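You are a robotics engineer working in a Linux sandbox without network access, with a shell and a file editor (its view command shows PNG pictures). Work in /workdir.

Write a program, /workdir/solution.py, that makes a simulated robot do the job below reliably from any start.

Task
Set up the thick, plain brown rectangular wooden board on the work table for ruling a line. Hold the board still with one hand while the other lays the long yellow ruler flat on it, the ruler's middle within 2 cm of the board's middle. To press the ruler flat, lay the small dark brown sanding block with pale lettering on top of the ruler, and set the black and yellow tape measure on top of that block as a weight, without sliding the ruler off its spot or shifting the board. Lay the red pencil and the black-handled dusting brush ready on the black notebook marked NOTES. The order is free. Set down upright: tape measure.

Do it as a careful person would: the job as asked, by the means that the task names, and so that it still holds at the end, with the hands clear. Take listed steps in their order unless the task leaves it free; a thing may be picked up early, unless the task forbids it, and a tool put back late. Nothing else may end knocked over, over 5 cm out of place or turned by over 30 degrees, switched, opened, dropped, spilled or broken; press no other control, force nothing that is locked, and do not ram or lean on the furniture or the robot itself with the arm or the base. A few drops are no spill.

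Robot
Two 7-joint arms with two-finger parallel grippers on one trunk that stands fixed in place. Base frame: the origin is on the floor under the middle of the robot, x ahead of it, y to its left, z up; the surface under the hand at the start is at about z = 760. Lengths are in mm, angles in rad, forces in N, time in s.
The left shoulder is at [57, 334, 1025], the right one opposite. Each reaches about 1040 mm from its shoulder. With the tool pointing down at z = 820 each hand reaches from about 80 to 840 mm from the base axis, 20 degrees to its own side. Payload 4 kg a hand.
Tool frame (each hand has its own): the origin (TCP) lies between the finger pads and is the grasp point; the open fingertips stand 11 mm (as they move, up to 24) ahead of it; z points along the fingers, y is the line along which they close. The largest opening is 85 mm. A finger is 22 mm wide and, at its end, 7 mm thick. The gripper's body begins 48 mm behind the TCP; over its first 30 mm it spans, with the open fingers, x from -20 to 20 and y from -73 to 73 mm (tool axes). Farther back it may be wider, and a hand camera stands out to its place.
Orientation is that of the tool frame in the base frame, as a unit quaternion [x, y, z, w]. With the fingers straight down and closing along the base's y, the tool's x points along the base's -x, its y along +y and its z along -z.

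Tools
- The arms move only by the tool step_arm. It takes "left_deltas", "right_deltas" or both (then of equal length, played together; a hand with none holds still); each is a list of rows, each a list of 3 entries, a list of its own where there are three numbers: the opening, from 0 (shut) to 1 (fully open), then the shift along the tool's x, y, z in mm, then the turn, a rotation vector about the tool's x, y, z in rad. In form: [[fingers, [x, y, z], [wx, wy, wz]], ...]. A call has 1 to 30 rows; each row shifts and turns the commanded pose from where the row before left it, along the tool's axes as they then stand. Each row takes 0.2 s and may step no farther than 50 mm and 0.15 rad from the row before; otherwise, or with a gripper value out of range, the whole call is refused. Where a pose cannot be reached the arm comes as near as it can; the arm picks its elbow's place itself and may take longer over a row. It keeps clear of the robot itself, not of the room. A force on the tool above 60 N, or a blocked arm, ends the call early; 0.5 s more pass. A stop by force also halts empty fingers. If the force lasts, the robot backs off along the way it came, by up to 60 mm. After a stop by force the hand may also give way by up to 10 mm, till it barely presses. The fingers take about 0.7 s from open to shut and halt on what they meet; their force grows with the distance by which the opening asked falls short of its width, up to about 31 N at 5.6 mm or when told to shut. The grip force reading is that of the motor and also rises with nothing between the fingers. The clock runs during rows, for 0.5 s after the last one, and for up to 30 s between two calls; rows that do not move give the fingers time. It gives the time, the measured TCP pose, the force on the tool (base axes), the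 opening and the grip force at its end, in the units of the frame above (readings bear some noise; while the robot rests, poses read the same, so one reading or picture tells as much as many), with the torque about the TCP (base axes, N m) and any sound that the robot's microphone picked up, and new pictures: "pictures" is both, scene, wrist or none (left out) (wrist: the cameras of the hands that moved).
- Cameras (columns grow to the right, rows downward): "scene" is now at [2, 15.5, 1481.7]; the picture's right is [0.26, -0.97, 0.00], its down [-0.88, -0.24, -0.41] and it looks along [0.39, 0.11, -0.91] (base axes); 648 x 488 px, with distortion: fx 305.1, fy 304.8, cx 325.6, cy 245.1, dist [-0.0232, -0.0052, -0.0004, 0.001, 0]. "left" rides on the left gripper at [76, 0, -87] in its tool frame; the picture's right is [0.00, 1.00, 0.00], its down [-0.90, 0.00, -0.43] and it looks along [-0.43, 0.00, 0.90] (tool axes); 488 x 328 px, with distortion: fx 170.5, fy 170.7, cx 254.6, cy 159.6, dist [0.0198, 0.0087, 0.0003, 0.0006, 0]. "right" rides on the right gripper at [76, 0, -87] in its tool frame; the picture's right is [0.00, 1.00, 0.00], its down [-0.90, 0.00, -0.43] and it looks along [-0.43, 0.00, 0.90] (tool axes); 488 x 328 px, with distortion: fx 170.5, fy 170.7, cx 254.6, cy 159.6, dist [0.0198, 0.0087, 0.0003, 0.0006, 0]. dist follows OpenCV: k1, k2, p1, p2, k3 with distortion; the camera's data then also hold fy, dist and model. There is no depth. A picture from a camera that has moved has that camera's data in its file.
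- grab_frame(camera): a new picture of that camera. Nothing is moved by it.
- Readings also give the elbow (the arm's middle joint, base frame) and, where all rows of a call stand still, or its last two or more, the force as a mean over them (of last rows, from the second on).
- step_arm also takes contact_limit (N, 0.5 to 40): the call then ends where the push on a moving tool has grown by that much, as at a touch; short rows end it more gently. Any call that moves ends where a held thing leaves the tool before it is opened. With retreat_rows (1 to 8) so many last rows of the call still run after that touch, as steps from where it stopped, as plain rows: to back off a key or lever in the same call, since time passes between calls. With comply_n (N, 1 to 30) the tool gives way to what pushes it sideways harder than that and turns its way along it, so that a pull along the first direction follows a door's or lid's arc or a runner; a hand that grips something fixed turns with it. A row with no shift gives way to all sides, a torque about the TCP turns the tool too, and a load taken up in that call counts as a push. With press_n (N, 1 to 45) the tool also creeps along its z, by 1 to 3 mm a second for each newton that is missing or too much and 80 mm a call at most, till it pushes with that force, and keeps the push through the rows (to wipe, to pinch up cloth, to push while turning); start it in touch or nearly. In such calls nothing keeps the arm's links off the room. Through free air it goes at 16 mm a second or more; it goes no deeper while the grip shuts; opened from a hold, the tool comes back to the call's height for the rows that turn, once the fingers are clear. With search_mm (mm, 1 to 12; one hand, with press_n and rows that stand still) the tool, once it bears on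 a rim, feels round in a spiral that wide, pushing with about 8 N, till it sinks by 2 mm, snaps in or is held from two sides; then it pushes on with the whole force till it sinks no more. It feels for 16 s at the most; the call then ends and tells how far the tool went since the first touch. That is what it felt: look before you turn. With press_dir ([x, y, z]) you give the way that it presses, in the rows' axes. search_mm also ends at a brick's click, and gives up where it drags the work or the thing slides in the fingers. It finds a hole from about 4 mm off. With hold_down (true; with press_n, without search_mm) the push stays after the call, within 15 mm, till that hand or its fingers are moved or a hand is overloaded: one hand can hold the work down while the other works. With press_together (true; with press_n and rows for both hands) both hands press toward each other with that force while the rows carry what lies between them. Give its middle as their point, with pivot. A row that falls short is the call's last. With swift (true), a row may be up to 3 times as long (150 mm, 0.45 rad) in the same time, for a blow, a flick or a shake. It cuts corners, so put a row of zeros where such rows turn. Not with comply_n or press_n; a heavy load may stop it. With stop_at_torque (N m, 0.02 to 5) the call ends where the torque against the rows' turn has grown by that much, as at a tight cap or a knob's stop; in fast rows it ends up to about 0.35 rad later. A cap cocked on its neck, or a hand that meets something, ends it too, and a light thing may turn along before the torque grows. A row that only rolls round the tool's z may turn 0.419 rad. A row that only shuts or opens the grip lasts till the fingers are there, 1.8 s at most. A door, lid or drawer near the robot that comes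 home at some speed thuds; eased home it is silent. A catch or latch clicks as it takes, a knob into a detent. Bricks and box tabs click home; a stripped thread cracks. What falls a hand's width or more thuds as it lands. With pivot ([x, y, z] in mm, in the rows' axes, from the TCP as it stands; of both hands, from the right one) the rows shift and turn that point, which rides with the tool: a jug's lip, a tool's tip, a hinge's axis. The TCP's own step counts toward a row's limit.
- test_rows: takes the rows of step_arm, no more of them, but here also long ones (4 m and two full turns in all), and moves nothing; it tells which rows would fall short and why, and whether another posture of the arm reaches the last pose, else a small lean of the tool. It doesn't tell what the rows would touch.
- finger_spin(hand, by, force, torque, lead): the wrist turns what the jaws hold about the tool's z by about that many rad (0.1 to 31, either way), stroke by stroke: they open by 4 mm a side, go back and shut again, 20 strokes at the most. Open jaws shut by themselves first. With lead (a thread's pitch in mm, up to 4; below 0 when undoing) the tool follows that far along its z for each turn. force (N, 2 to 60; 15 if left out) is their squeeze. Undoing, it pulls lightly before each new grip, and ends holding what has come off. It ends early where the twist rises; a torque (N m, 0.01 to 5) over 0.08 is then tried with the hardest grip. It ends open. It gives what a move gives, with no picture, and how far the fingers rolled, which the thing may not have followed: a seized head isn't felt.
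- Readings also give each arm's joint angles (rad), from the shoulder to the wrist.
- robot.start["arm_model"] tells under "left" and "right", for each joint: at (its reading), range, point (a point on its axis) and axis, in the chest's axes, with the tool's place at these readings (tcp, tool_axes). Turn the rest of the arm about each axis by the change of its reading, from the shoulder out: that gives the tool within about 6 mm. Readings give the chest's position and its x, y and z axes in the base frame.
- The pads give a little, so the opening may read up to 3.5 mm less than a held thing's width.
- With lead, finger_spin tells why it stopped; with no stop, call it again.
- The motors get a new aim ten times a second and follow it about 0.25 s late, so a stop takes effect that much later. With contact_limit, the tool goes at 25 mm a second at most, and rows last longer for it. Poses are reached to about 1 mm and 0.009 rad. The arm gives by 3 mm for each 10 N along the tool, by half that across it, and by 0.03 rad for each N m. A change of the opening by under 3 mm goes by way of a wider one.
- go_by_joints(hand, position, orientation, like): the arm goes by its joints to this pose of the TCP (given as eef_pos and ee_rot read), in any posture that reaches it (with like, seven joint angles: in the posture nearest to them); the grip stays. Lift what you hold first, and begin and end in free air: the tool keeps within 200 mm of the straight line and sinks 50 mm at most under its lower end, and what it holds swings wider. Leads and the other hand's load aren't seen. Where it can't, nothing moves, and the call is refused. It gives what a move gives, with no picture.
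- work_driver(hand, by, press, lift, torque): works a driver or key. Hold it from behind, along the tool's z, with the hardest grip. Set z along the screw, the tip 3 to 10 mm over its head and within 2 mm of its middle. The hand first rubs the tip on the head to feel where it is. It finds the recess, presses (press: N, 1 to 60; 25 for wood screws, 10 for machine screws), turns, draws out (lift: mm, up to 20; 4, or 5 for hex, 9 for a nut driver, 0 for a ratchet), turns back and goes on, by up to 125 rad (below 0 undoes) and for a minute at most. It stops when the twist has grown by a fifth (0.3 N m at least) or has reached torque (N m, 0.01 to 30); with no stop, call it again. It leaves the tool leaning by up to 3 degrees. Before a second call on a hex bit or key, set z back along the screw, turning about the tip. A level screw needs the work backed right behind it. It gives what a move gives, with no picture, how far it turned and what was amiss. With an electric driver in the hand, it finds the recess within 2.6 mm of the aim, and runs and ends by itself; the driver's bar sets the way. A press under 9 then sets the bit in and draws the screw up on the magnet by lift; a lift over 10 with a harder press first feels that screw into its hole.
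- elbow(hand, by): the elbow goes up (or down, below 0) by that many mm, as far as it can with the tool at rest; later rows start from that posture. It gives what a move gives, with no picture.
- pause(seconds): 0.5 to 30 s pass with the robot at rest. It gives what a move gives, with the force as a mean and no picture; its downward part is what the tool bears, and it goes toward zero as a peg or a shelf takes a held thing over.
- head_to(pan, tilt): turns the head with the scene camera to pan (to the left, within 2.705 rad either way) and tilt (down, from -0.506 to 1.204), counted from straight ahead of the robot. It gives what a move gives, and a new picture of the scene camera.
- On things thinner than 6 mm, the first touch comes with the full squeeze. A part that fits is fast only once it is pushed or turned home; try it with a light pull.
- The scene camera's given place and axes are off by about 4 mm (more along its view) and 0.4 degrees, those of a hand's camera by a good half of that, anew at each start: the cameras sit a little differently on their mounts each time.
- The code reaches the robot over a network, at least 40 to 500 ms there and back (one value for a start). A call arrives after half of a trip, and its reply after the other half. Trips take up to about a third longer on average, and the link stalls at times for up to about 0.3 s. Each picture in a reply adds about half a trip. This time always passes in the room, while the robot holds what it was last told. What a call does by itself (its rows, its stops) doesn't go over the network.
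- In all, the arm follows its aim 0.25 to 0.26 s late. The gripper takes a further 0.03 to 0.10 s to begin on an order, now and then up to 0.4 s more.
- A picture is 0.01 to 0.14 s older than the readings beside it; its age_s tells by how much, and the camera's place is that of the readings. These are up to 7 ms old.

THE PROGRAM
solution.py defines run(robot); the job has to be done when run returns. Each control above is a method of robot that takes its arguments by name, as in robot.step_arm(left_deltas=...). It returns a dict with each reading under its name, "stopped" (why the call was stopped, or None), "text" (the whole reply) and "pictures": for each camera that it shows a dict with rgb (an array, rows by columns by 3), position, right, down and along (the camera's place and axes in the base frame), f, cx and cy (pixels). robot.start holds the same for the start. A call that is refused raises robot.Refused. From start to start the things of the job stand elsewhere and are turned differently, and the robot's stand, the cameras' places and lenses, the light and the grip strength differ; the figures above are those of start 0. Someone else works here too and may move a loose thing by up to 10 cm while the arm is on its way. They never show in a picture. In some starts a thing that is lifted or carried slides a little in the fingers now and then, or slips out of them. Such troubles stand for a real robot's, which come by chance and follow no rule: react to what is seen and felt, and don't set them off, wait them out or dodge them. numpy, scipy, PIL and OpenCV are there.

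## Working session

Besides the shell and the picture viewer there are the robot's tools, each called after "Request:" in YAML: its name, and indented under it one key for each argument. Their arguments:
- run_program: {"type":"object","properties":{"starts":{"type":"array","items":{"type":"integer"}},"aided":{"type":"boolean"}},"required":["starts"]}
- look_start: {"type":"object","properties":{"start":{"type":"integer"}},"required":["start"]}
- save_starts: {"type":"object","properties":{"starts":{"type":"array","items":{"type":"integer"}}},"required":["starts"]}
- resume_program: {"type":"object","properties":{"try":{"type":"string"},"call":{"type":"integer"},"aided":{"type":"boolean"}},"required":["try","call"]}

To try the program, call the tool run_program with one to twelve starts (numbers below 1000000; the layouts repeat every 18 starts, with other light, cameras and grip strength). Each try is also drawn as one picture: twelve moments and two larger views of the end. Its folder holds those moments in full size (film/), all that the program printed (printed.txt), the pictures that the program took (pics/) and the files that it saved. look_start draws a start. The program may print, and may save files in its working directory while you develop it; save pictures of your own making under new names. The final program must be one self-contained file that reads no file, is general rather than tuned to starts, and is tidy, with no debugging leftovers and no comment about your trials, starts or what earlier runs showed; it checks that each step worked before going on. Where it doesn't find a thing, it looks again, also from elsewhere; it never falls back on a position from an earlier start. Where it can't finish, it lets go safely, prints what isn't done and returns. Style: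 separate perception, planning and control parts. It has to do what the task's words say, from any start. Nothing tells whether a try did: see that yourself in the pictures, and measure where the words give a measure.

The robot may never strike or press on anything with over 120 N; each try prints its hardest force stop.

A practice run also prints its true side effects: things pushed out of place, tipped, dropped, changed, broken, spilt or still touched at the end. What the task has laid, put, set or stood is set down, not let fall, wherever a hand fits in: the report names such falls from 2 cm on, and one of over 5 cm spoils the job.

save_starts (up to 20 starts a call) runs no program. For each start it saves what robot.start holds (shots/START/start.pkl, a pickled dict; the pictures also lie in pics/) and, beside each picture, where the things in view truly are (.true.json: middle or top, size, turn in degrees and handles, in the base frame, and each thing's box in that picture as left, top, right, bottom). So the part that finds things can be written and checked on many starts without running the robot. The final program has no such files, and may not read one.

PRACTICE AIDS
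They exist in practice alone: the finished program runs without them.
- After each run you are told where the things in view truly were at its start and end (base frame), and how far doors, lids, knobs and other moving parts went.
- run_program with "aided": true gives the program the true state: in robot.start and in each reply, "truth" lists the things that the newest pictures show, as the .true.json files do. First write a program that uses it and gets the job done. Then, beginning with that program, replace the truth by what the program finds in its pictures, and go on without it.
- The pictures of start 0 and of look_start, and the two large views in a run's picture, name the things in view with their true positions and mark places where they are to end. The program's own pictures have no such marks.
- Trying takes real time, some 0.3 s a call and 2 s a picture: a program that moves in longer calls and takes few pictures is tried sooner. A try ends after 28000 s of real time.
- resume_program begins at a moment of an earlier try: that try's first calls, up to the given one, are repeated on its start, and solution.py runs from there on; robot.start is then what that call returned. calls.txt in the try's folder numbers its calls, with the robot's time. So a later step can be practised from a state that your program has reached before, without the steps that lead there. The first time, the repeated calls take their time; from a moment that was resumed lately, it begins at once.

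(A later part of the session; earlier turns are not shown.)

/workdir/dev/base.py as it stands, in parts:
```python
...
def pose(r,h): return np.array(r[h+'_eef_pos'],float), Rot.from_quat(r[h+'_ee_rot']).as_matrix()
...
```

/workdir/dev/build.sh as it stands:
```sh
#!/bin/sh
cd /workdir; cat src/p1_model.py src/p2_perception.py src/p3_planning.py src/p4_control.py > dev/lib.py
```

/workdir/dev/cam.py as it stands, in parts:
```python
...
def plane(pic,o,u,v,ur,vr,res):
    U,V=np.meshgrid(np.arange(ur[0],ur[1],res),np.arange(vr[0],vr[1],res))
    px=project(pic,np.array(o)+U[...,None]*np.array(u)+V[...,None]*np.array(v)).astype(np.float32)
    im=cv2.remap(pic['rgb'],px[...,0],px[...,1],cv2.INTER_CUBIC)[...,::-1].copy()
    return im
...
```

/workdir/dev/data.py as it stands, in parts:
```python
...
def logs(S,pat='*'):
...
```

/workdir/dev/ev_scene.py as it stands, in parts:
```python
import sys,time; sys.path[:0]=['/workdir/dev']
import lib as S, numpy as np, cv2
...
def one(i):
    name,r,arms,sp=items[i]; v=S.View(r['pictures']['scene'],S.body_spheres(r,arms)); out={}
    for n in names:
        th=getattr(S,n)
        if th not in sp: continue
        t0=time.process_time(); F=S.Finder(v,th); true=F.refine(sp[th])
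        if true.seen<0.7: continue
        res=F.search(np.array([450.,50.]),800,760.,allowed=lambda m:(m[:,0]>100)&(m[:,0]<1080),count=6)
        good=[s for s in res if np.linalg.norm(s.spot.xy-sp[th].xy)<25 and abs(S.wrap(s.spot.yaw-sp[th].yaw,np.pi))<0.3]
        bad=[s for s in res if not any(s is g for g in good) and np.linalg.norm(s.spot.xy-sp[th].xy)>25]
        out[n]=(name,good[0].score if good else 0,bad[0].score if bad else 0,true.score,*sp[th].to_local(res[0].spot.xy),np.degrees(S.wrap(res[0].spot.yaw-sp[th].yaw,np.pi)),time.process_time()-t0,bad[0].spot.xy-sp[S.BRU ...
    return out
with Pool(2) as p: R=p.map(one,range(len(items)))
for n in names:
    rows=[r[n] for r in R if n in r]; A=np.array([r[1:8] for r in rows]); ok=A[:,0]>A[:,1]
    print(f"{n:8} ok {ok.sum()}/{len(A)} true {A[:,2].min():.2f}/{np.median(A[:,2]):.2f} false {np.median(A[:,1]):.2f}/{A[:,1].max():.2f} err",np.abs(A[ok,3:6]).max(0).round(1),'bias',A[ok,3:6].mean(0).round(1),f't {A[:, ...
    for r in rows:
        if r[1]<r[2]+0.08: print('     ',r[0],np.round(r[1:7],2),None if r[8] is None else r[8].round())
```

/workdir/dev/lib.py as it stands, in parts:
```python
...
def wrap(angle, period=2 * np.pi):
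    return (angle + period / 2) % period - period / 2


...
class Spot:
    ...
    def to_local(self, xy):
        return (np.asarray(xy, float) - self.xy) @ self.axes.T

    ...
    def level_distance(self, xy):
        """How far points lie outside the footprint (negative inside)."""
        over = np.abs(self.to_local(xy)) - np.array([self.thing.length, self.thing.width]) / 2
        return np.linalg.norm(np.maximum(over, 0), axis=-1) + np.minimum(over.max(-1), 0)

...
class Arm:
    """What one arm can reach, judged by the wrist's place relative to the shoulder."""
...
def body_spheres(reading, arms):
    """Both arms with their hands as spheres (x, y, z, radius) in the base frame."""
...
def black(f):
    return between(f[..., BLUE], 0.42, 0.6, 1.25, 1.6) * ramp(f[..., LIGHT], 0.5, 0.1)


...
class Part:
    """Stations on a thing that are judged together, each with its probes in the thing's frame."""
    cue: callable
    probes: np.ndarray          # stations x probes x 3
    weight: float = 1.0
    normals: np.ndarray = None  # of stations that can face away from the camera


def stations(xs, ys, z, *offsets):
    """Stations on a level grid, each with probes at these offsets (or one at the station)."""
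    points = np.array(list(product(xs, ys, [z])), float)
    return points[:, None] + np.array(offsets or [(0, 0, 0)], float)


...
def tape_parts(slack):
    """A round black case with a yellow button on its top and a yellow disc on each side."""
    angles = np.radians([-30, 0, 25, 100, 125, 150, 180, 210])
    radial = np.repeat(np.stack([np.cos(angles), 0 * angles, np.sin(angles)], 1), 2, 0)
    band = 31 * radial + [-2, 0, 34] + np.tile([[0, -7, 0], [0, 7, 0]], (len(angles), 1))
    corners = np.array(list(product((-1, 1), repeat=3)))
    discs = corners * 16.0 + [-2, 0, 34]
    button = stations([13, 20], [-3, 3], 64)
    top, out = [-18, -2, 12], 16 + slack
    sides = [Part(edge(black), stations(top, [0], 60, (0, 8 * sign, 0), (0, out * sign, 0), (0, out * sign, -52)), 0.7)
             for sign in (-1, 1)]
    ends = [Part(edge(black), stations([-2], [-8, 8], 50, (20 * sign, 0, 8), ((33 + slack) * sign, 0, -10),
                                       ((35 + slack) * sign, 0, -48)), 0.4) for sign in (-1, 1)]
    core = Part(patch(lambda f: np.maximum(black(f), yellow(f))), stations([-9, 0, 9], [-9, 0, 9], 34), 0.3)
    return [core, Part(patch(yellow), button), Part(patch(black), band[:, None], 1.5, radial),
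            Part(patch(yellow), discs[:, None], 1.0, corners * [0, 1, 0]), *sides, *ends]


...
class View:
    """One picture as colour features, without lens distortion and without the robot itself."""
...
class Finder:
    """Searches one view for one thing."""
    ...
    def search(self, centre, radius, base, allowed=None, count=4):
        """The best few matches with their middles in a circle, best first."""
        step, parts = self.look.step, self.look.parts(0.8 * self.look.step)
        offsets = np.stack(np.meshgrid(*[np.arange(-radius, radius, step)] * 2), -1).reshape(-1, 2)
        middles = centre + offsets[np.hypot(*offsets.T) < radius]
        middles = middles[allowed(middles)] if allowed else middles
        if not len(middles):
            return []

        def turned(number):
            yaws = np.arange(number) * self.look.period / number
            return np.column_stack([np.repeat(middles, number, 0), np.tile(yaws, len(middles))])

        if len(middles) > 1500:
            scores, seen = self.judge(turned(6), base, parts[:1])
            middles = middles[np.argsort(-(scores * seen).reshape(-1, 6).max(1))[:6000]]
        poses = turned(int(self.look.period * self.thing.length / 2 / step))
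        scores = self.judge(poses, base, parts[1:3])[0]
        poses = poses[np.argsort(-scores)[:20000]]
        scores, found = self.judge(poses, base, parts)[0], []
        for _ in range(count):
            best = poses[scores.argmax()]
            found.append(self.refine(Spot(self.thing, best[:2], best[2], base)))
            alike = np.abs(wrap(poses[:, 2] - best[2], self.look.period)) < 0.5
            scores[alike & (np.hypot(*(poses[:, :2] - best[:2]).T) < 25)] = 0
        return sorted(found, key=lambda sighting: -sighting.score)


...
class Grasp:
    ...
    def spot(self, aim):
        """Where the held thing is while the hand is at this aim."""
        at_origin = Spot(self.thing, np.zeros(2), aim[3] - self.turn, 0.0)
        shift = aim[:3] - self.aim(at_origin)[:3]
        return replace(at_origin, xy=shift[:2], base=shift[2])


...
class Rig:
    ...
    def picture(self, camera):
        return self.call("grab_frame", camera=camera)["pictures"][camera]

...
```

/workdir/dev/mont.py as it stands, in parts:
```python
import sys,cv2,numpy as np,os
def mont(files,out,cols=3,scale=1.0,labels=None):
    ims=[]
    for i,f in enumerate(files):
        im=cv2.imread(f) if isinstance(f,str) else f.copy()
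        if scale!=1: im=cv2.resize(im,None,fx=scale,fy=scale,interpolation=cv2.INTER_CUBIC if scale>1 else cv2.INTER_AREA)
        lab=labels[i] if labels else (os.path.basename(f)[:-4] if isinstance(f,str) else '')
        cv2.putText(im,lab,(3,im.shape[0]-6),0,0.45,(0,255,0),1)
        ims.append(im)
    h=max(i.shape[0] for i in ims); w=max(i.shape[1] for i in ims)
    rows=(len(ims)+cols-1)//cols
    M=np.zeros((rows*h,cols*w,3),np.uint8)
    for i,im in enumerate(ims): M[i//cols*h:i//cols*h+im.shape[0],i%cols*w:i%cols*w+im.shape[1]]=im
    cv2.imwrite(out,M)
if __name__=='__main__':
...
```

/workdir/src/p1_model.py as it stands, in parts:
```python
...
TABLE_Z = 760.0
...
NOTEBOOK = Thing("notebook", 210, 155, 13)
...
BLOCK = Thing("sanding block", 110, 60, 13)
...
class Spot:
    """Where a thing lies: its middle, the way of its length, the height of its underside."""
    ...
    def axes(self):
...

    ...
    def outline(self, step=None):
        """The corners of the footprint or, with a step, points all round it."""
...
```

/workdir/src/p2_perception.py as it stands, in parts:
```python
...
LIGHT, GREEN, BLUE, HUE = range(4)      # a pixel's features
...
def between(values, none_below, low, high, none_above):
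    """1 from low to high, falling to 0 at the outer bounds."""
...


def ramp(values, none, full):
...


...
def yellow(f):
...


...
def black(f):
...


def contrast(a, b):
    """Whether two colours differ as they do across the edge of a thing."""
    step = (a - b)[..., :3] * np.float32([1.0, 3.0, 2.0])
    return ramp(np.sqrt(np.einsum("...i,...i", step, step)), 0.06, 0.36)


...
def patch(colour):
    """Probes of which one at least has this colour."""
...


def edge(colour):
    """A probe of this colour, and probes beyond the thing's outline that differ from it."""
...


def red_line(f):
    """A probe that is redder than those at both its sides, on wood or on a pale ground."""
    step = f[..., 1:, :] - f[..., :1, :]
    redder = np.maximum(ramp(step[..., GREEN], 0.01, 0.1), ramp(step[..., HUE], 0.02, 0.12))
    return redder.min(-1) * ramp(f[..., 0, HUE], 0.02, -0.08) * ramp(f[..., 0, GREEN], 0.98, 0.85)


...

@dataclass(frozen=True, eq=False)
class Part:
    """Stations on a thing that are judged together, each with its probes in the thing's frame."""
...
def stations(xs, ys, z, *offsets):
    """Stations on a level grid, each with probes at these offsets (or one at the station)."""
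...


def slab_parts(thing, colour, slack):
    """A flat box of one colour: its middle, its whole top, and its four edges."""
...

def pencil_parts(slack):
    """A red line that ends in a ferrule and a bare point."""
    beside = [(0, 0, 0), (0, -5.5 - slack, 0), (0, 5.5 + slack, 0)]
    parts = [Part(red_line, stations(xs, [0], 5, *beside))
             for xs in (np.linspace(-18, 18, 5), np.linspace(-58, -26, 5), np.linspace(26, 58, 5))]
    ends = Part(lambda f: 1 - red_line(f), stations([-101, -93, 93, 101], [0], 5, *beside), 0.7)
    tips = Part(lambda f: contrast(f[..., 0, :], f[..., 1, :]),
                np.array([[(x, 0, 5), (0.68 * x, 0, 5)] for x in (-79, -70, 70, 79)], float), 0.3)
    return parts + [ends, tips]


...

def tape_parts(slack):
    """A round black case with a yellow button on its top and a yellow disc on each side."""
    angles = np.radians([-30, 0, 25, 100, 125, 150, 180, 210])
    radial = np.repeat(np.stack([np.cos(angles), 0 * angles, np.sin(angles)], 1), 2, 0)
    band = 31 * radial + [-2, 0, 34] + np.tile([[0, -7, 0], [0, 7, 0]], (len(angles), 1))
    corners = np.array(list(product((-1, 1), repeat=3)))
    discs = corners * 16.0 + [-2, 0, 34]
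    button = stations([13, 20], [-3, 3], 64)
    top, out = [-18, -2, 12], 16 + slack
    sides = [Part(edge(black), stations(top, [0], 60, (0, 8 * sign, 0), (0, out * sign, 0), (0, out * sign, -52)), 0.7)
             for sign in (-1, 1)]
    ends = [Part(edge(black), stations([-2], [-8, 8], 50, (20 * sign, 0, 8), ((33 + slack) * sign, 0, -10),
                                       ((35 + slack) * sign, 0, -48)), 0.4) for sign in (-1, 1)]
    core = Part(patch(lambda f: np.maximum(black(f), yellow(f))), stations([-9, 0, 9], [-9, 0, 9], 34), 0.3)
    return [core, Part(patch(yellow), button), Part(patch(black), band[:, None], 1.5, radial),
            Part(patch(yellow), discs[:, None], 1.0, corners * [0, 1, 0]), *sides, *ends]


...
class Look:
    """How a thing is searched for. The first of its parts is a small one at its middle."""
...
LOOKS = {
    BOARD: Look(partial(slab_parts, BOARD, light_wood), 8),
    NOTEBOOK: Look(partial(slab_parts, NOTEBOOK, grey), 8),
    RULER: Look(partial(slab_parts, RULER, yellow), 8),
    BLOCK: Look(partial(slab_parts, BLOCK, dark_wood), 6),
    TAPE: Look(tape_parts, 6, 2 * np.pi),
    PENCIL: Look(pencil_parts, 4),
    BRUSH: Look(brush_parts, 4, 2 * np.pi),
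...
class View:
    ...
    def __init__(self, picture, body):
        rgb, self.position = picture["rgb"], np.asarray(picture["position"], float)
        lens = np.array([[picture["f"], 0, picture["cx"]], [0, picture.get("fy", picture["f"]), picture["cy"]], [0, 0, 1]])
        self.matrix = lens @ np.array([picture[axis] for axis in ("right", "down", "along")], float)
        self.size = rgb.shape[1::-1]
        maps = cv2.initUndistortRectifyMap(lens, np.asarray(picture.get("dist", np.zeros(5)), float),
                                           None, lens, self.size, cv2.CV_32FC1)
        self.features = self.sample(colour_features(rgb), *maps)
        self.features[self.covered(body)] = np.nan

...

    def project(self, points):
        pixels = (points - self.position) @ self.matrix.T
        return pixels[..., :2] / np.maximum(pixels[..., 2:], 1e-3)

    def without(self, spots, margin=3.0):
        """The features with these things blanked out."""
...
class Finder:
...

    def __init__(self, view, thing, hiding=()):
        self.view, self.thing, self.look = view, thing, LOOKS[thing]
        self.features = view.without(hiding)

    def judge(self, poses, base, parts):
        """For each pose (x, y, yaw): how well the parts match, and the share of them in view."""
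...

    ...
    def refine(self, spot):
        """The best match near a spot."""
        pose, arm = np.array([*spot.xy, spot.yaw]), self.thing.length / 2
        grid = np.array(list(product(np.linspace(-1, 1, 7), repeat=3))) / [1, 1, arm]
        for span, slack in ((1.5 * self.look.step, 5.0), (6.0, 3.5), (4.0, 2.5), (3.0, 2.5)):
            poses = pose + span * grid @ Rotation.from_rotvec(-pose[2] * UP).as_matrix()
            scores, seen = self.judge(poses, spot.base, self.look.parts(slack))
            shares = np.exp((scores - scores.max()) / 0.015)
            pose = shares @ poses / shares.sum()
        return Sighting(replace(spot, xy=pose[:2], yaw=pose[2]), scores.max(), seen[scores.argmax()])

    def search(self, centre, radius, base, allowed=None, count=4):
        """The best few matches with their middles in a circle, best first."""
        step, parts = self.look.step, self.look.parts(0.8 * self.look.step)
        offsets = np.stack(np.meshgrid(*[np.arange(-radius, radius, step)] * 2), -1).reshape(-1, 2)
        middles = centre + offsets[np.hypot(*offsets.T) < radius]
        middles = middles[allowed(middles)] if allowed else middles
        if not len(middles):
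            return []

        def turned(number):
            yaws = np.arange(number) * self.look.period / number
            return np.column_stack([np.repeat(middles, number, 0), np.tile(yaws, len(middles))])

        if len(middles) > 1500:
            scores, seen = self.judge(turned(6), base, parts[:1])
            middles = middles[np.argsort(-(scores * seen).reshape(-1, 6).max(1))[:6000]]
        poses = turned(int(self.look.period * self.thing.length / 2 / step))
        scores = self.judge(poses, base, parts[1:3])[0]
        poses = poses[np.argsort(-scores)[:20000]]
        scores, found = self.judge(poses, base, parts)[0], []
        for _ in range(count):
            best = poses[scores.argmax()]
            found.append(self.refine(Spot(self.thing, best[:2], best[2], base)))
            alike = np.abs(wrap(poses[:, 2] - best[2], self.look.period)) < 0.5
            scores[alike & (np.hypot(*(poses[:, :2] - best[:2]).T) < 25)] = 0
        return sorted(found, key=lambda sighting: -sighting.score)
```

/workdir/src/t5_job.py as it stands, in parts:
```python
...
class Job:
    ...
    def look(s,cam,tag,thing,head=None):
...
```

```bash
cd /workdir; python3 - <<'EOF'
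s=open('dev/ev_scene.py').read()
s=s.replace("        out[n]=(name,","""        if bad:
            from cam import plane
            b=bad[0].spot; p=r['pictures']['scene']; half=max(th.length/2+40,70)
            im=[plane(p,[*q.xy,q.base+th.height/2],[*q.axes[0],0],[*-q.axes[1],0],(-half,half),(-half*0.55,half*0.55),half/110) for q in (true.spot,b)]
            im=np.vstack([x[:120,:220] for x in im]); cv2.putText(im,f'{name} {true.score:.2f} {bad[0].score:.2f}',(2,12),0,0.45,(0,255,0)); pics[n]=(true.score-bad[0].score,im)
        out[n]=(name,""").replace("; out={}","; out={}; pics={}").replace("    return out\n","    return out,pics\n")
s=s.replace("R=p.map(one,range(len(items)))\n","""R,P=zip(*p.map(one,range(len(items))))
from mont import mont
mont([x[1] for n in names for x in sorted([p[n] for p in P if n in p],key=lambda x:x[0])[:7]],'/workdir/view/a.png',7)
""")
s=s.replace("""    for r in rows:
        if r[1]<r[2]+0.08: print""","""    for r in sorted(rows,key=lambda r:r[1]-r[2])[:3]:
        if r[1]<r[2]+0.03: print""")
open('dev/ev_scene.py','w').write(s)
EOF
python3 dev/ev_scene.py all 2>&1 | grep -v '^  '
```

```text
BOARD    ok 15/15 true 0.76/0.90 false 0.54/0.62 err [12.9 13.5  1.1] bias [-1.8  0.5  0.1] t 1.3
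NOTEBOOK ok 11/15 true 0.92/0.98 false 0.96/0.98 err [8.9 9.1 1.7] bias [ 2.3 -1.9  0. ] t 1.3
RULER    ok 14/14 true 0.87/1.00 false 0.74/0.80 err [14.3 14.9  0.7] bias [-4.7  1.2 -0.2] t 1.8
BLOCK    ok 13/15 true 0.81/0.87 false 0.81/0.85 err [13.1 15.7 11.1] bias [-1.1  3.9 -0.8] t 0.7
TAPE     ok 5/15 true 0.76/0.89 false 0.87/0.90 err [11.5  9.8 14.8] bias [ 1.5  3.9 -2.3] t 1.0
PENCIL   ok 7/15 true 0.90/1.00 false 1.00/1.00 err [8.2 8.3 0.8] bias [ 4.  -3.6  0.1] t 1.9
BRUSH    ok 3/15 true 0.97/0.99 false 0.98/1.00 err [21.6  4.2  1. ] bias [ 7.7 -0.1 -0.6] t 1.6
```

View /workdir/view/a.png

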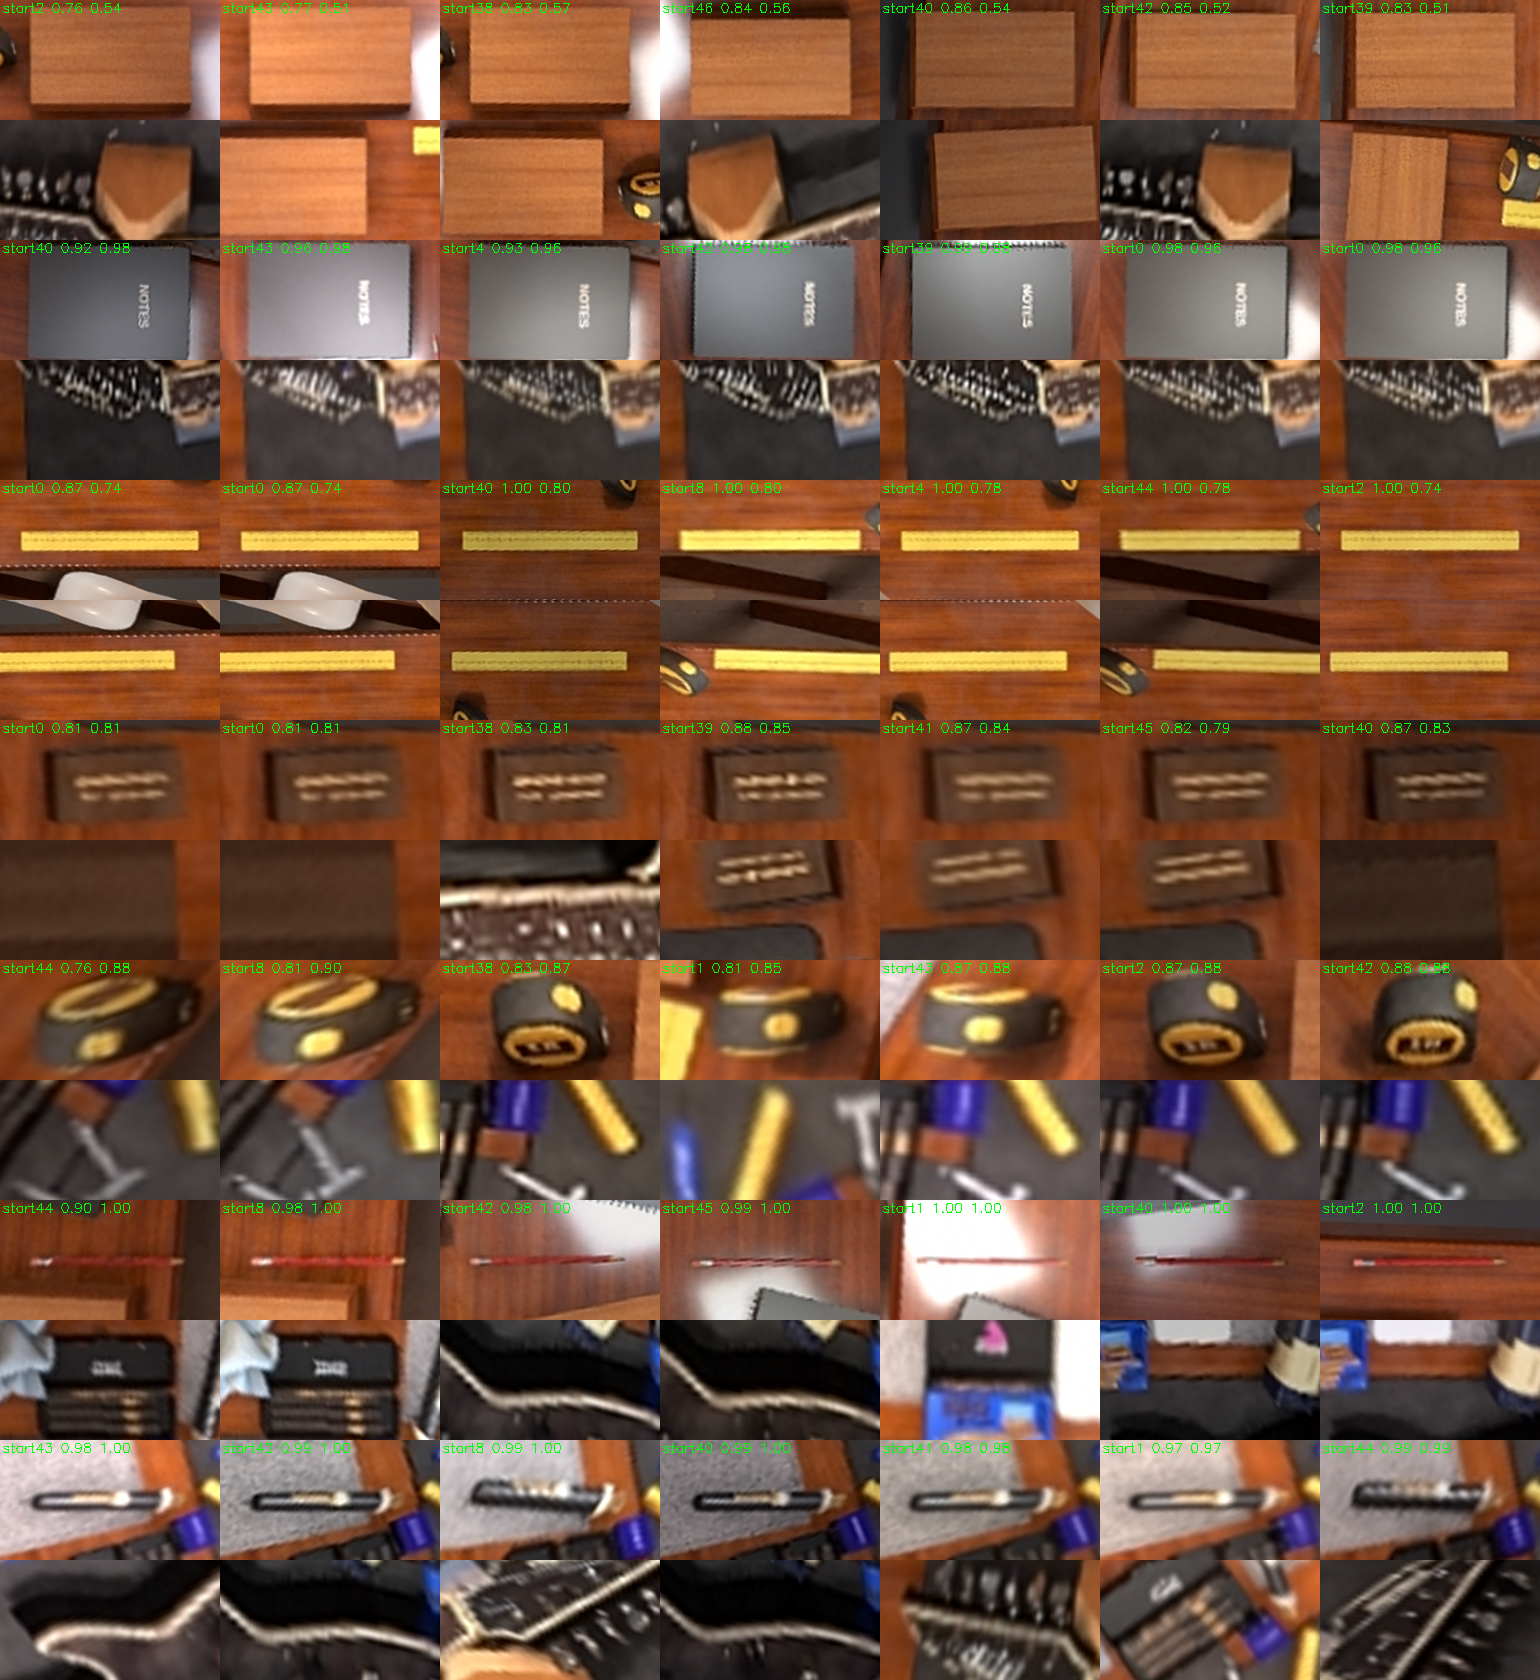

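```bash
cd /workdir; python3 - <<'EOF'
s=open('src/p2_perception.py').read()
s=s.replace('''def contrast(a, b):''','''def table_wood(f):
    """The table top, also where a sheen lies on it."""
    sheen = np.clip(f[..., LIGHT], 0, 0.6)
    return (ramp(f[..., BLUE] - 0.6 * sheen, 0.46, 0.36) * between(f[..., HUE] + 0.2 * sheen, -0.2, -0.12, 0.1, 0.2)
            * ramp(f[..., LIGHT], -1.4, -0.9))


def pale(f):
    """Glare on the table, or a pale cloth spread on it."""
    return ramp(f[..., LIGHT], -0.05, 0.25) * between(f[..., BLUE], 0.25, 0.35, 1.12, 1.25) * (1 - yellow(f))


def open_ground(f):
    return np.maximum(table_wood(f), pale(f))


def contrast(a, b):''')
s=s.replace('''def pencil_parts(slack):''','''def block_parts(slack):
    """A dark slab with pale lettering along its middle."""
    lettering = Part(lambda f: ramp(f[..., :2, LIGHT].max(-1) - f[..., 2:, LIGHT].max(-1), -0.05, 0.15),
                     stations(np.linspace(-27, 27, 7), [0], BLOCK.height, *[(0, y, 0) for y in (-7, 7, -22, 22)]), 0.5)
    return slab_parts(BLOCK, dark_wood, slack) + [lettering]


def pencil_parts(slack):''')
s=s.replace("Look(partial(slab_parts, BLOCK, dark_wood), 6)","Look(block_parts, 6)")
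s=s.replace('''    def __init__(self, view, thing, hiding=()):
        self.view, self.thing, self.look = view, thing, LOOKS[thing]
        self.features = view.without(hiding)
''','''    def __init__(self, view, thing, hiding=(), grounds=(open_ground,)):
        self.view, self.thing, self.look = view, thing, LOOKS[thing]
        self.features = view.without(hiding)
        wider = replace(thing, length=thing.length + 30, width=thing.width + 30)
        ring = Spot(wider, np.zeros(2), 0.0).outline(step=thing.length / 5)
        probes = np.stack([np.column_stack([ring, np.full(len(ring), z)]) for z in (0, thing.height)], 1)
        self.around = Part(patch(lambda f: np.max([ground(f) for ground in grounds], 0)), probes, 2.0)

    def parts(self, slack, xy):
        """The thing's parts and its surroundings, with no less slack than a pixel covers there."""
        return self.look.parts(max(slack, 1.2 * self.view.pixel_size(xy))) + [self.around]
''')
s=s.replace("self.judge(poses, spot.base, self.look.parts(slack))","self.judge(poses, spot.base, self.parts(slack, pose[:2]))")
s=s.replace("step, parts = self.look.step, self.look.parts(0.8 * self.look.step)","step, parts = self.look.step, self.parts(0.8 * self.look.step, centre)")
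s=s.replace("self.judge(turned(6), base, parts[:1])","self.judge(turned(6), base, [parts[0], replace(self.around, probes=self.around.probes[::4], weight=parts[0].weight)])")
s=s.replace('''    def project(self, points):''','''    def pixel_size(self, xy):
        return np.linalg.norm(self.position - [*xy, TABLE_Z]) / self.focal_length

    def project(self, points):''')
s=s.replace("        self.size = rgb.shape[1::-1]\n","        self.size, self.focal_length = rgb.shape[1::-1], picture[\"f\"]\n")
open('src/p2_perception.py','w').write(s)
EOF
dev/build.sh; python3 dev/ev_scene.py all 1 2>&1 
```

```text
BOARD    ok 35/35 true 0.80/0.92 false 0.62/0.72 err [12.7 13.   1.5] bias [-0.5 -0.9  0.2] t 1.5
NOTEBOOK ok 27/35 true 0.91/0.97 false 0.89/0.97 err [ 8.2 12.1  2.9] bias [ 1.  -1.6  0.2] t 1.5
      start40 [   0.91    0.95    0.91 -136.92 -784.64  -12.99] [ 406. -264.]
      start42 [  0.92   0.96   0.92 704.52 181.47 -78.72] [ 419. -271.]
      s36 [   0.92    0.95    0.92 -613.09 -385.5   -61.61] [ 438. -274.]
RULER    ok 28/29 true 0.77/0.98 false 0.78/0.96 err [13.5 15.5  0.9] bias [-1.5  0.3 -0.1] t 1.9
      start44 [  0.94   0.96   0.96 -17.22  18.23  -0.46] [-85. 524.]
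BLOCK    ok 18/18 true 0.82/0.98 false 0.73/0.79 err [12.6 14.8  4.1] bias [-0.4  3.4 -2.1] t 1.2
TAPE     ok 34/35 true 0.74/0.91 false 0.79/0.84 err [13.8  9.8 14.6] bias [ 1.1  0.5 -1.4] t 1.5
      s23 [  0.     0.79   0.74 224.05  22.64  65.87] [-52. 154.]
      s33 [ 0.8   0.79  0.8   4.61 -6.87  8.51] [-60. 423.]
      start1 [  0.83   0.81   0.83 -11.75   1.89   1.65] [-376.  210.]
PENCIL   ok 31/35 true 0.83/0.99 false 0.92/1.00 err [22.3  8.3  1.6] bias [ 1.8 -0.4  0.4] t 2.5
      s35 [   0.      0.92    0.83 -126.74  415.14    8.28] [-205. -455.]
      s29 [   0.      0.9     0.83   79.38 -427.34   -5.27] [  -9. -113.]
      start44 [  0.91   0.95   0.91 -30.43  -7.38   0.18] [-364.  149.]
BRUSH    ok 27/35 true 0.91/0.96 false 0.96/0.98 err [22.8 12.6  8. ] bias [2.2 4.1 1. ] t 2.1
      s19 [   0.      0.96    0.91 -142.25  407.7    86.09] [-32. 431.]
      s37 [   0.      0.95    0.93 -149.05  402.48   86.74] [-40. 427.]
      start43 [   0.96    0.98    0.96 -149.45  400.54   86.81] [-41. 426.]
```

View /workdir/view/a.png

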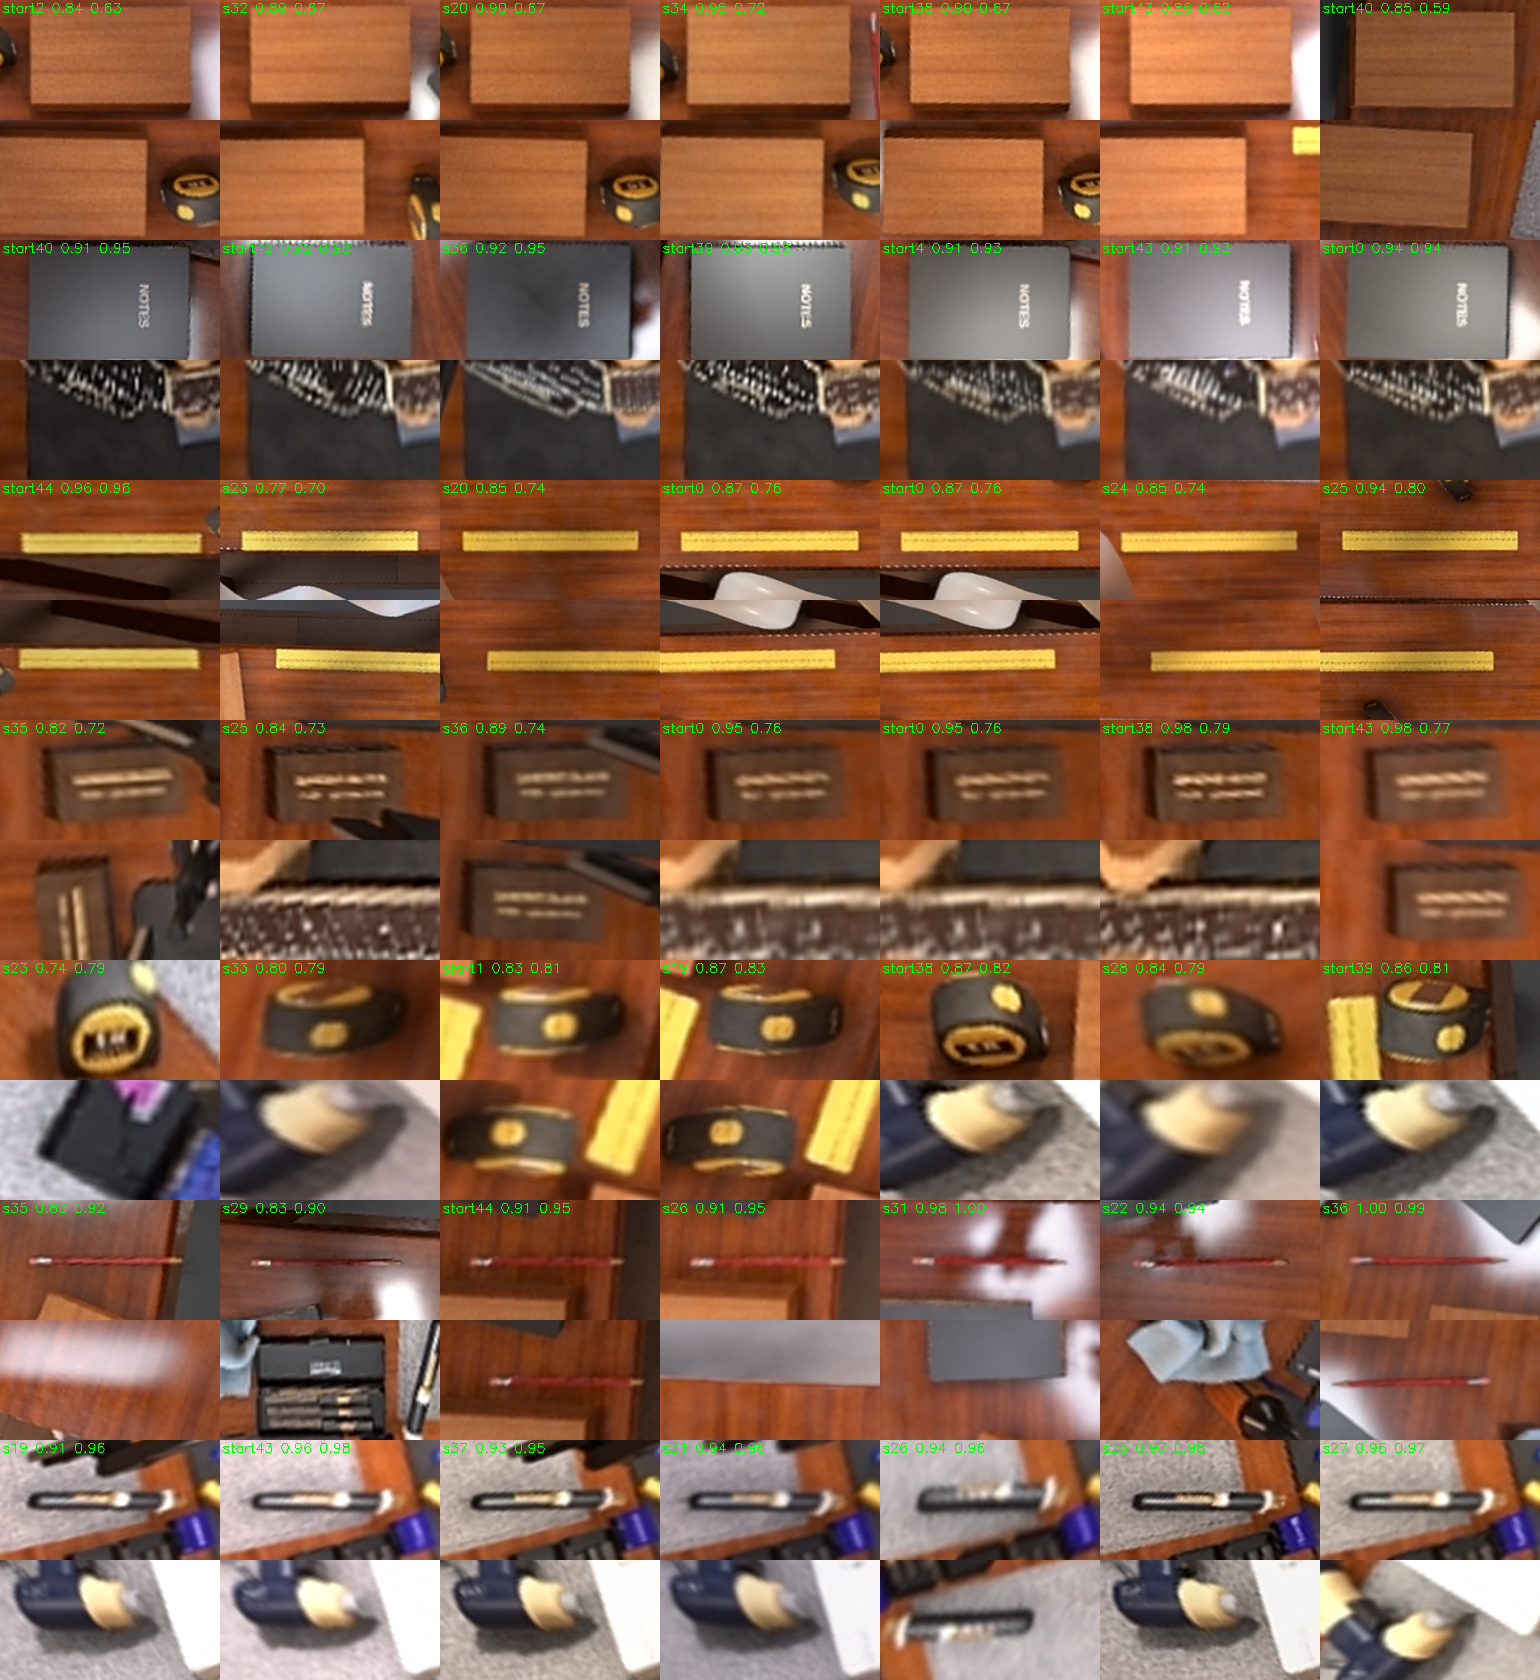

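```bash
cd /workdir; python3 - <<'EOF'
s=open('src/p2_perception.py').read()
a=s.index('def red_line(f):'); b=s.index('@dataclass(frozen=True, eq=False)\nclass Part')
s=s[:a]+'''def plain(f):
    """Probes that are all alike."""
    return 1 - contrast(f[..., :1, :], f[..., 1:, :]).max(-1)


def red_line(f):
    """A probe that is redder than those at both its sides, on wood or on a grey ground."""
    middle, step = f[..., 0, :], (f[..., 1:, :] - f[..., :1, :]).min(-2)
    on_wood = ramp(step[..., HUE], 0.02, 0.1) * ramp(middle[..., BLUE], 0.8, 0.6)
    return (np.maximum(on_wood, ramp(step[..., GREEN], 0.01, 0.1)) * ramp(middle[..., HUE], -0.02, -0.1)
            * ramp(middle[..., GREEN], 0.98, 0.85) * ramp(middle[..., LIGHT], -1.2, -0.8))


def lettering(f):
    """Two probes of which one is brighter than all the others."""
    return ramp(f[..., :2, LIGHT].max(-1) - f[..., 2:, LIGHT].max(-1), -0.02, 0.15)


def white_mark(f):
    """A whitish probe that is far brighter than the darkest of the others."""
    return (ramp(f[..., 0, LIGHT] - f[..., 1:, LIGHT].min(-1), 0.3, 0.8) * ramp(f[..., 0, BLUE], 0.5, 0.68)
            * ramp(f[..., 0, LIGHT], -0.2, 0.3))


'''+s[b:]
a=s.index('def block_parts(slack):'); b=s.index('def tape_parts(slack):')
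s=s[:a]+'''def block_parts(slack):
    """A dark slab with two lines of lettering along its middle."""
    lines = stations(np.linspace(-27, 27, 7), [0], BLOCK.height, *[(0, y, 0) for y in (-7, 7, -22, 22)])
    return slab_parts(BLOCK, dark_wood, slack) + [Part(lettering, lines, 0.5)]


def notebook_parts(slack):
    """A grey slab that is plain but for a word across it, toward one of its ends."""
    word = stations([0], np.linspace(-20, 20, 7), NOTEBOOK.height, *[(x, 0, 0) for x in (-50, 50, -28, 28)])
    halves = [stations(np.linspace(-85, 85, 7), [40 * sign, 58 * sign], NOTEBOOK.height, (0, 0, 0), (7, 0, 0), (0, 7, 0))
              for sign in (-1, 1)]
    return slab_parts(NOTEBOOK, grey, slack) + [Part(lettering, word, 0.5)] + [Part(plain, half) for half in halves]


def pencil_parts(slack):
    """A red line between a grey ferrule and a bare point."""
    beside = [(0, 0, 0), (0, -5.5 - slack, 0), (0, 5.5 + slack, 0)]
    line = [Part(red_line, stations(xs, [0], 5, *beside))
            for xs in (np.linspace(-18, 18, 5), np.linspace(-56, -26, 5), np.linspace(28, 68, 5))]
    beyond = Part(lambda f: 1 - red_line(f), stations([-101, -93, 81, 88, 95], [0], 5, *beside), 0.7)
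    ferrule = Part(lambda f: ramp(f[..., 0, GREEN] - f[..., 1, GREEN], 0.0, 0.2),
                   stations([-72, -66], [0], 5, (0, 0, 0), (18, 0, 0)), 0.7)
    return line + [beyond, ferrule]


def brush_parts(slack):
    """A black barrel with a white band and, before the bristles, a pale collar."""
    def barrel(xs):
        return Part(patch(lambda f: black(f) * ramp(f[..., LIGHT], 0.1, -0.3)),
                    stations(xs, [0], 11, (0, -6, 0), (0, 6, 0)))

    def mark(xs, ys, z, back):
        return Part(white_mark, stations(xs, ys, z, (0, 0, 0), (back, -4, -3), (back, 4, -3)))

    along, out = [-68, -55, -40, -25, 26, 40], 11 + slack
    sides = [Part(edge(black), stations(along, [0], 11, (0, 6 * sign, 0), (0, out * sign, 0)), 0.4) for sign in (-1, 1)]
    butt = Part(edge(black), stations([-78], [0], 11, (slack + 2, 0, 0), (-slack - 2, 0, 0)), 0.2)
    return [mark([5, 11], [-3, 3], 16, 22), barrel([24, 34, 44]), barrel([-70, -62, -54]),
            mark([56], [-6, 0, 6], 15, -16), *sides, butt]


'''+s[b:]
s=s.replace("Look(partial(slab_parts, NOTEBOOK, grey), 8)","Look(notebook_parts, 8)").replace("Look(pencil_parts, 4)","Look(pencil_parts, 4, 2 * np.pi)")
open('src/p2_perception.py','w').write(s)
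s=open('dev/ev_scene.py').read()
s=s.replace("        out[n]=(name,","""        pp=lambda q:[F.judge(np.array([[*q.xy,q.yaw]]),q.base,[p])[0,0] for p in F.parts(2.5,q.xy)]
        pics[n+'p']=(pp(good[0].spot if good else true.spot),pp(bad[0].spot if bad else true.spot))
        out[n]=(name,""").replace("true=F.refine(sp[th])","true=max((F.refine(S.replace(sp[th],yaw=sp[th].yaw+d)) for d in (0,np.pi)),key=lambda s:s.score)").replace("-sp[th].xy)>25]","-sp[th].xy)>45]")
s+="""    PP=np.array([p[n+'p'] for p in P if n+'p' in p]); np.set_printoptions(linewidth=200,precision=2)
    print('      true mean',PP[:,0].mean(0),'\\n      true min ',PP[:,0].min(0),'\\n      false    ',PP[:,1].mean(0))
"""
open('dev/ev_scene.py','w').write(s)
EOF
dev/build.sh; python3 dev/ev_scene.py NOTEBOOK,TAPE,PENCIL,BRUSH 1 2>&1 
```

```text
NOTEBOOK ok 35/35 true 0.93/0.98 false 0.84/0.89 err [ 8.1 12.1  1.9] bias [ 0.8 -1.9  0.3] t 1.7
      true mean [0.97 1.   0.99 1.   0.99 1.   1.   1.   1.   0.88] 
      true min  [0.91 0.98 0.81 0.99 0.84 0.97 1.   0.97 0.98 0.72] 
      false     [0.99 0.99 0.86 0.92 0.93 0.79 0.74 0.87 0.69 0.76]
TAPE     ok 34/35 true 0.74/0.91 false 0.79/0.83 err [13.8  9.8 14.6] bias [ 1.1  0.5 -1.4] t 1.4
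      s23 [  0.     0.79   0.74 224.05  22.64  65.87] [-52. 154.]
      s33 [ 0.8   0.79  0.8   4.61 -6.87  8.51] [-60. 423.]
      true mean [0.92 0.97 0.85 0.76 0.91 0.9  0.99 0.59 0.97] 
      true min  [0.72 0.16 0.56 0.42 0.77 0.77 0.9  0.36 0.71] 
      false     [0.88 0.73 0.79 0.31 0.96 0.69 0.98 0.66 0.87]
PENCIL   ok 35/35 true 0.84/0.99 false 0.64/0.80 err [17.1  8.2  1.6] bias [ 0.6 -0.4  0.4] t 3.9
      true mean [1.   1.   0.99 0.98 0.99 0.92] 
      true min  [0.97 1.   0.87 0.81 0.78 0.54] 
      false     [0.88 0.88 0.68 0.93 0.75 0.83]
BRUSH    ok 29/35 true 0.72/0.95 false 0.87/0.90 err [29.1 17.2 36.8] bias [ 1.   1.7 -1. ] t 2.1
      s33 [  0.     0.86   0.93 -50.7  -24.17 -56.52] [-55. -10.]
      s31 [   0.      0.86    0.89 -131.91  432.9    11.48] [-15. 452.]
      s37 [  0.     0.85   0.89 -47.02 -24.98 -46.33] [-52. -12.]
      true mean [1.   0.97 0.88 0.98 1.   0.82 0.72 0.88] 
      true min  [0.93 0.6  0.28 0.68 1.   0.5  0.35 0.74] 
      false     [0.91 0.9  0.99 0.97 0.73 0.53 0.93 0.85]
```

```bash
cd /workdir; python3 - <<'EOF'
s=open('src/p2_perception.py').read()
s=s.replace("(20 * sign, 0, 8), ((33","(24 * sign, 0, -4), ((33")
s=s.replace("between(f[..., BLUE], 0.42, 0.6, 1.25, 1.6) * ramp(f[..., LIGHT], 0.5, 0.1)","between(f[..., BLUE], 0.42, 0.6, 1.1, 1.4) * ramp(f[..., LIGHT], 0.35, 0.0)")
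s=s.replace('''    normals: np.ndarray = None  # of stations that can face away from the camera
''','''    normals: np.ndarray = None  # of stations that can face away from the camera

    def thinned(self):
        """The part with fewer stations, for a first sifting."""
        if self.normals is not None:
            return self
        return replace(self, probes=self.probes[::4])
''')
a=s.index("        if len(middles) > 1500:"); b=s.index("        scores, found = self.judge(poses, base, parts)[0], []")
s=s[:a]+'''        if len(middles) > 4000:
            scores, seen = self.judge(turned(6), base, [parts[0], replace(self.around.thinned(), weight=parts[0].weight)])
            middles = middles[np.argsort(-(scores * seen).reshape(-1, 6).max(1))[:4000]]
        poses = turned(int(self.look.period * self.thing.length / 2 / step))
        scores = self.judge(poses, base, [part.thinned() for part in parts])[0]
        poses = poses[np.argsort(-scores)[:5000]]
'''+s[b:]
open('src/p2_perception.py','w').write(s)
EOF
dev/build.sh; python3 dev/ev_scene.py all 1 2>&1 | grep -v "true m\|  false"
cat > dev/ev_wrist.py <<'EOF'
import sys,time; sys.path[:0]=['/workdir/dev']
import lib as S, numpy as np, cv2
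from data import *; from cam import plane; from mont import mont
from multiprocessing import Pool
cv2.setNumThreads(1)
tags=sys.argv[1].split(',')
items=[]
for L in logs(S,sys.argv[2] if len(sys.argv)>2 else '*'):
    arms={h:S.Arm(h,L[0]['r']) for h in S.HANDS}
    for e in L:
        if e['tag'] in tags and e['thing'] in e['seen'] and 'scene' not in e['r']['pictures']: items.append((e,arms))
COL={S.BOARD:S.light_wood,S.NOTEBOOK:S.grey,S.BLOCK:S.dark_wood,S.RULER:S.yellow}
def one(i):
    e,arms=items[i]; r=e['r']; th=e['thing']; sp=e['spots']; c,p=list(r['pictures'].items())[0]
    v=S.View(p,S.body_spheres(r,arms)); t=sp[th]; t0=time.process_time()
    grounds=[S.open_ground]+[COL[k] for k,q in sp.items() if k in COL and k is not th and q.top<=t.base+2 and q.level_distance(t.xy)<0]
    F=S.Finder(v,th,[q for k,q in sp.items() if k is not th and q.top>t.top+1],grounds)
    res=F.search(t.xy+np.random.default_rng(i).normal(0,15,2),140,t.base)
    bad=[s for s in res if t.level_distance(s.spot.xy)>25]
    b=res[0]; half=max(th.length/2+40,70)
    im=plane(p,[*t.xy,t.base+th.height*0.7],[*t.axes[0],0],[*-t.axes[1],0],(-half,half),(-half*0.7,half*0.7),half/110)[:154,:220].copy()
    cv2.polylines(im,[((t.to_local(b.spot.outline())*[1,-1]+[half,half*0.7])/(half/110)).astype(np.int32)],True,(255,255,0))
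    cv2.putText(im,f"{e['run'][4:]} {e['tag']} {b.score:.2f} {b.seen:.2f}",(2,12),0,0.4,(0,255,0))
    parts=[F.judge(np.array([[*b.spot.xy,b.spot.yaw]]),t.base,[q])[0,0] for q in F.parts(2.5,t.xy)]
    return th,[b.score,b.seen,bad[0].score if bad else 0,*t.to_local(b.spot.xy),np.degrees(S.wrap(b.spot.yaw-t.yaw,np.pi)),time.process_time()-t0],im,parts
with Pool(2) as p: R=p.map(one,range(len(items)))
ims=[]; np.set_printoptions(linewidth=200,precision=2,suppress=True)
for th in S.THINGS:
    rows=[r for r in R if r[0]==th]
    if not rows: continue
    A=np.array([r[1] for r in rows])
    print(f"{th.name[:8]:8} n {len(A)} score {A[:,0].min():.2f}/{np.median(A[:,0]):.2f} seen {A[:,1].min():.2f}/{np.median(A[:,1]):.2f} false {A[:,2].max():.2f} max",np.abs(A[:,3:6]).max(0).round(1),'med',np.median(np.abs(A[:,3:6]),0).round(1),f't {A[:,6].mean():.1f}',np.mean([r[3] for r in rows],0))
    err=np.abs(A[:,3:6]).max(1); o=list(np.argsort(-err)[:4])+list(np.argsort(A[:,0])[:3]); ims+=[rows[i][2] for i in (o*7)[:7]]
mont(ims,'/workdir/view/a.png',7)
EOF
python3 dev/ev_wrist.py hover
```

```text
BOARD    ok 35/35 true 0.80/0.92 false 0.59/0.67 err [12.7 13.   1.5] bias [-0.5 -0.9  0.2] t 1.0
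NOTEBOOK ok 35/35 true 0.93/0.98 false 0.84/0.89 err [ 8.1 12.1  1.9] bias [ 0.8 -1.9  0.3] t 1.4
RULER    ok 29/29 true 0.77/0.98 false 0.76/0.81 err [17.2 18.2  0.9] bias [-2.1  0.9 -0.1] t 1.1
BLOCK    ok 18/18 true 0.82/0.98 false 0.70/0.79 err [12.6 14.8  4.1] bias [-0.4  3.4 -2.1] t 0.9
TAPE     ok 34/35 true 0.68/0.88 false 0.73/0.81 err [14.7  9.9 16.8] bias [ 1.6  0.9 -2. ] t 1.4
      s23 [  0.     0.77   0.68 224.55  23.02  66.18] [-52. 154.]
      s21 [ 0.8   0.78  0.8   1.53 -2.15  5.06] [-35. 230.]
PENCIL   ok 35/35 true 0.84/0.99 false 0.64/0.80 err [17.1  8.2  1.6] bias [ 0.6 -0.4  0.4] t 2.9
BRUSH    ok 32/35 true 0.70/0.94 false 0.87/0.90 err [28.8 17.3 36.7] bias [ 1.   2.  -0.9] t 2.1
      s37 [  0.     0.85   0.88 -47.03 -25.08 -46.28] [-52. -12.]
      start1 [  0.     0.85   0.7  -69.7  194.37  46.67] [-17. 206.]
      s28 [   0.      0.83    0.75  387.79 -248.26   44.69] [ 310. -340.]
board    n 9 score 0.89/0.94 seen 0.97/1.00 false 0.00 max [3.7 3.4 1.1] med [1.1 1.5 0.3] t 0.3 [0.98 1.   0.96 0.97 0.94 0.96 0.88]
notebook n 9 score 0.82/0.90 seen 0.97/1.00 false 0.00 max [3.6 4.6 2.1] med [1.4 2.4 0.7] t 0.4 [0.99 1.   0.68 0.94 0.55 0.94 1.   0.99 0.99 0.94]
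ruler    n 25 score 0.67/0.89 seen 0.71/0.86 false 0.00 max [5.3 4.6 0.7] med [1.6 0.7 0.2] t 0.3 [0.97 0.98 0.98 0.95 0.98 0.64 0.77]
sanding  n 18 score 0.86/0.92 seen 1.00/1.00 false 0.66 max [3.7 4.7 0.8] med [1.8 1.  0.4] t 0.3 [1.   1.   0.92 0.94 0.83 0.94 1.   0.84]
tape mea n 16 score 0.83/0.92 seen 0.96/1.00 false 0.00 max [8.1 3.9 6.9] med [2.9 2.  2.6] t 0.4 [0.78 0.99 0.92 0.57 0.82 0.86 1.   0.73 0.93]
pencil   n 16 score 0.68/0.99 seen 0.60/1.00 false 0.60 max [14.2  3.2  2. ] med [1.3 0.9 0.4] t 2.0 [0.96 1.   0.97 0.98 1.   0.9 ]
dusting  n 15 score 0.95/0.98 seen 1.00/1.00 false 0.00 max [8.  3.7 1.1] med [3.2 1.5 0.1] t 1.2 [1.   0.99 1.   1.   0.95 0.98 0.93 0.92]
```

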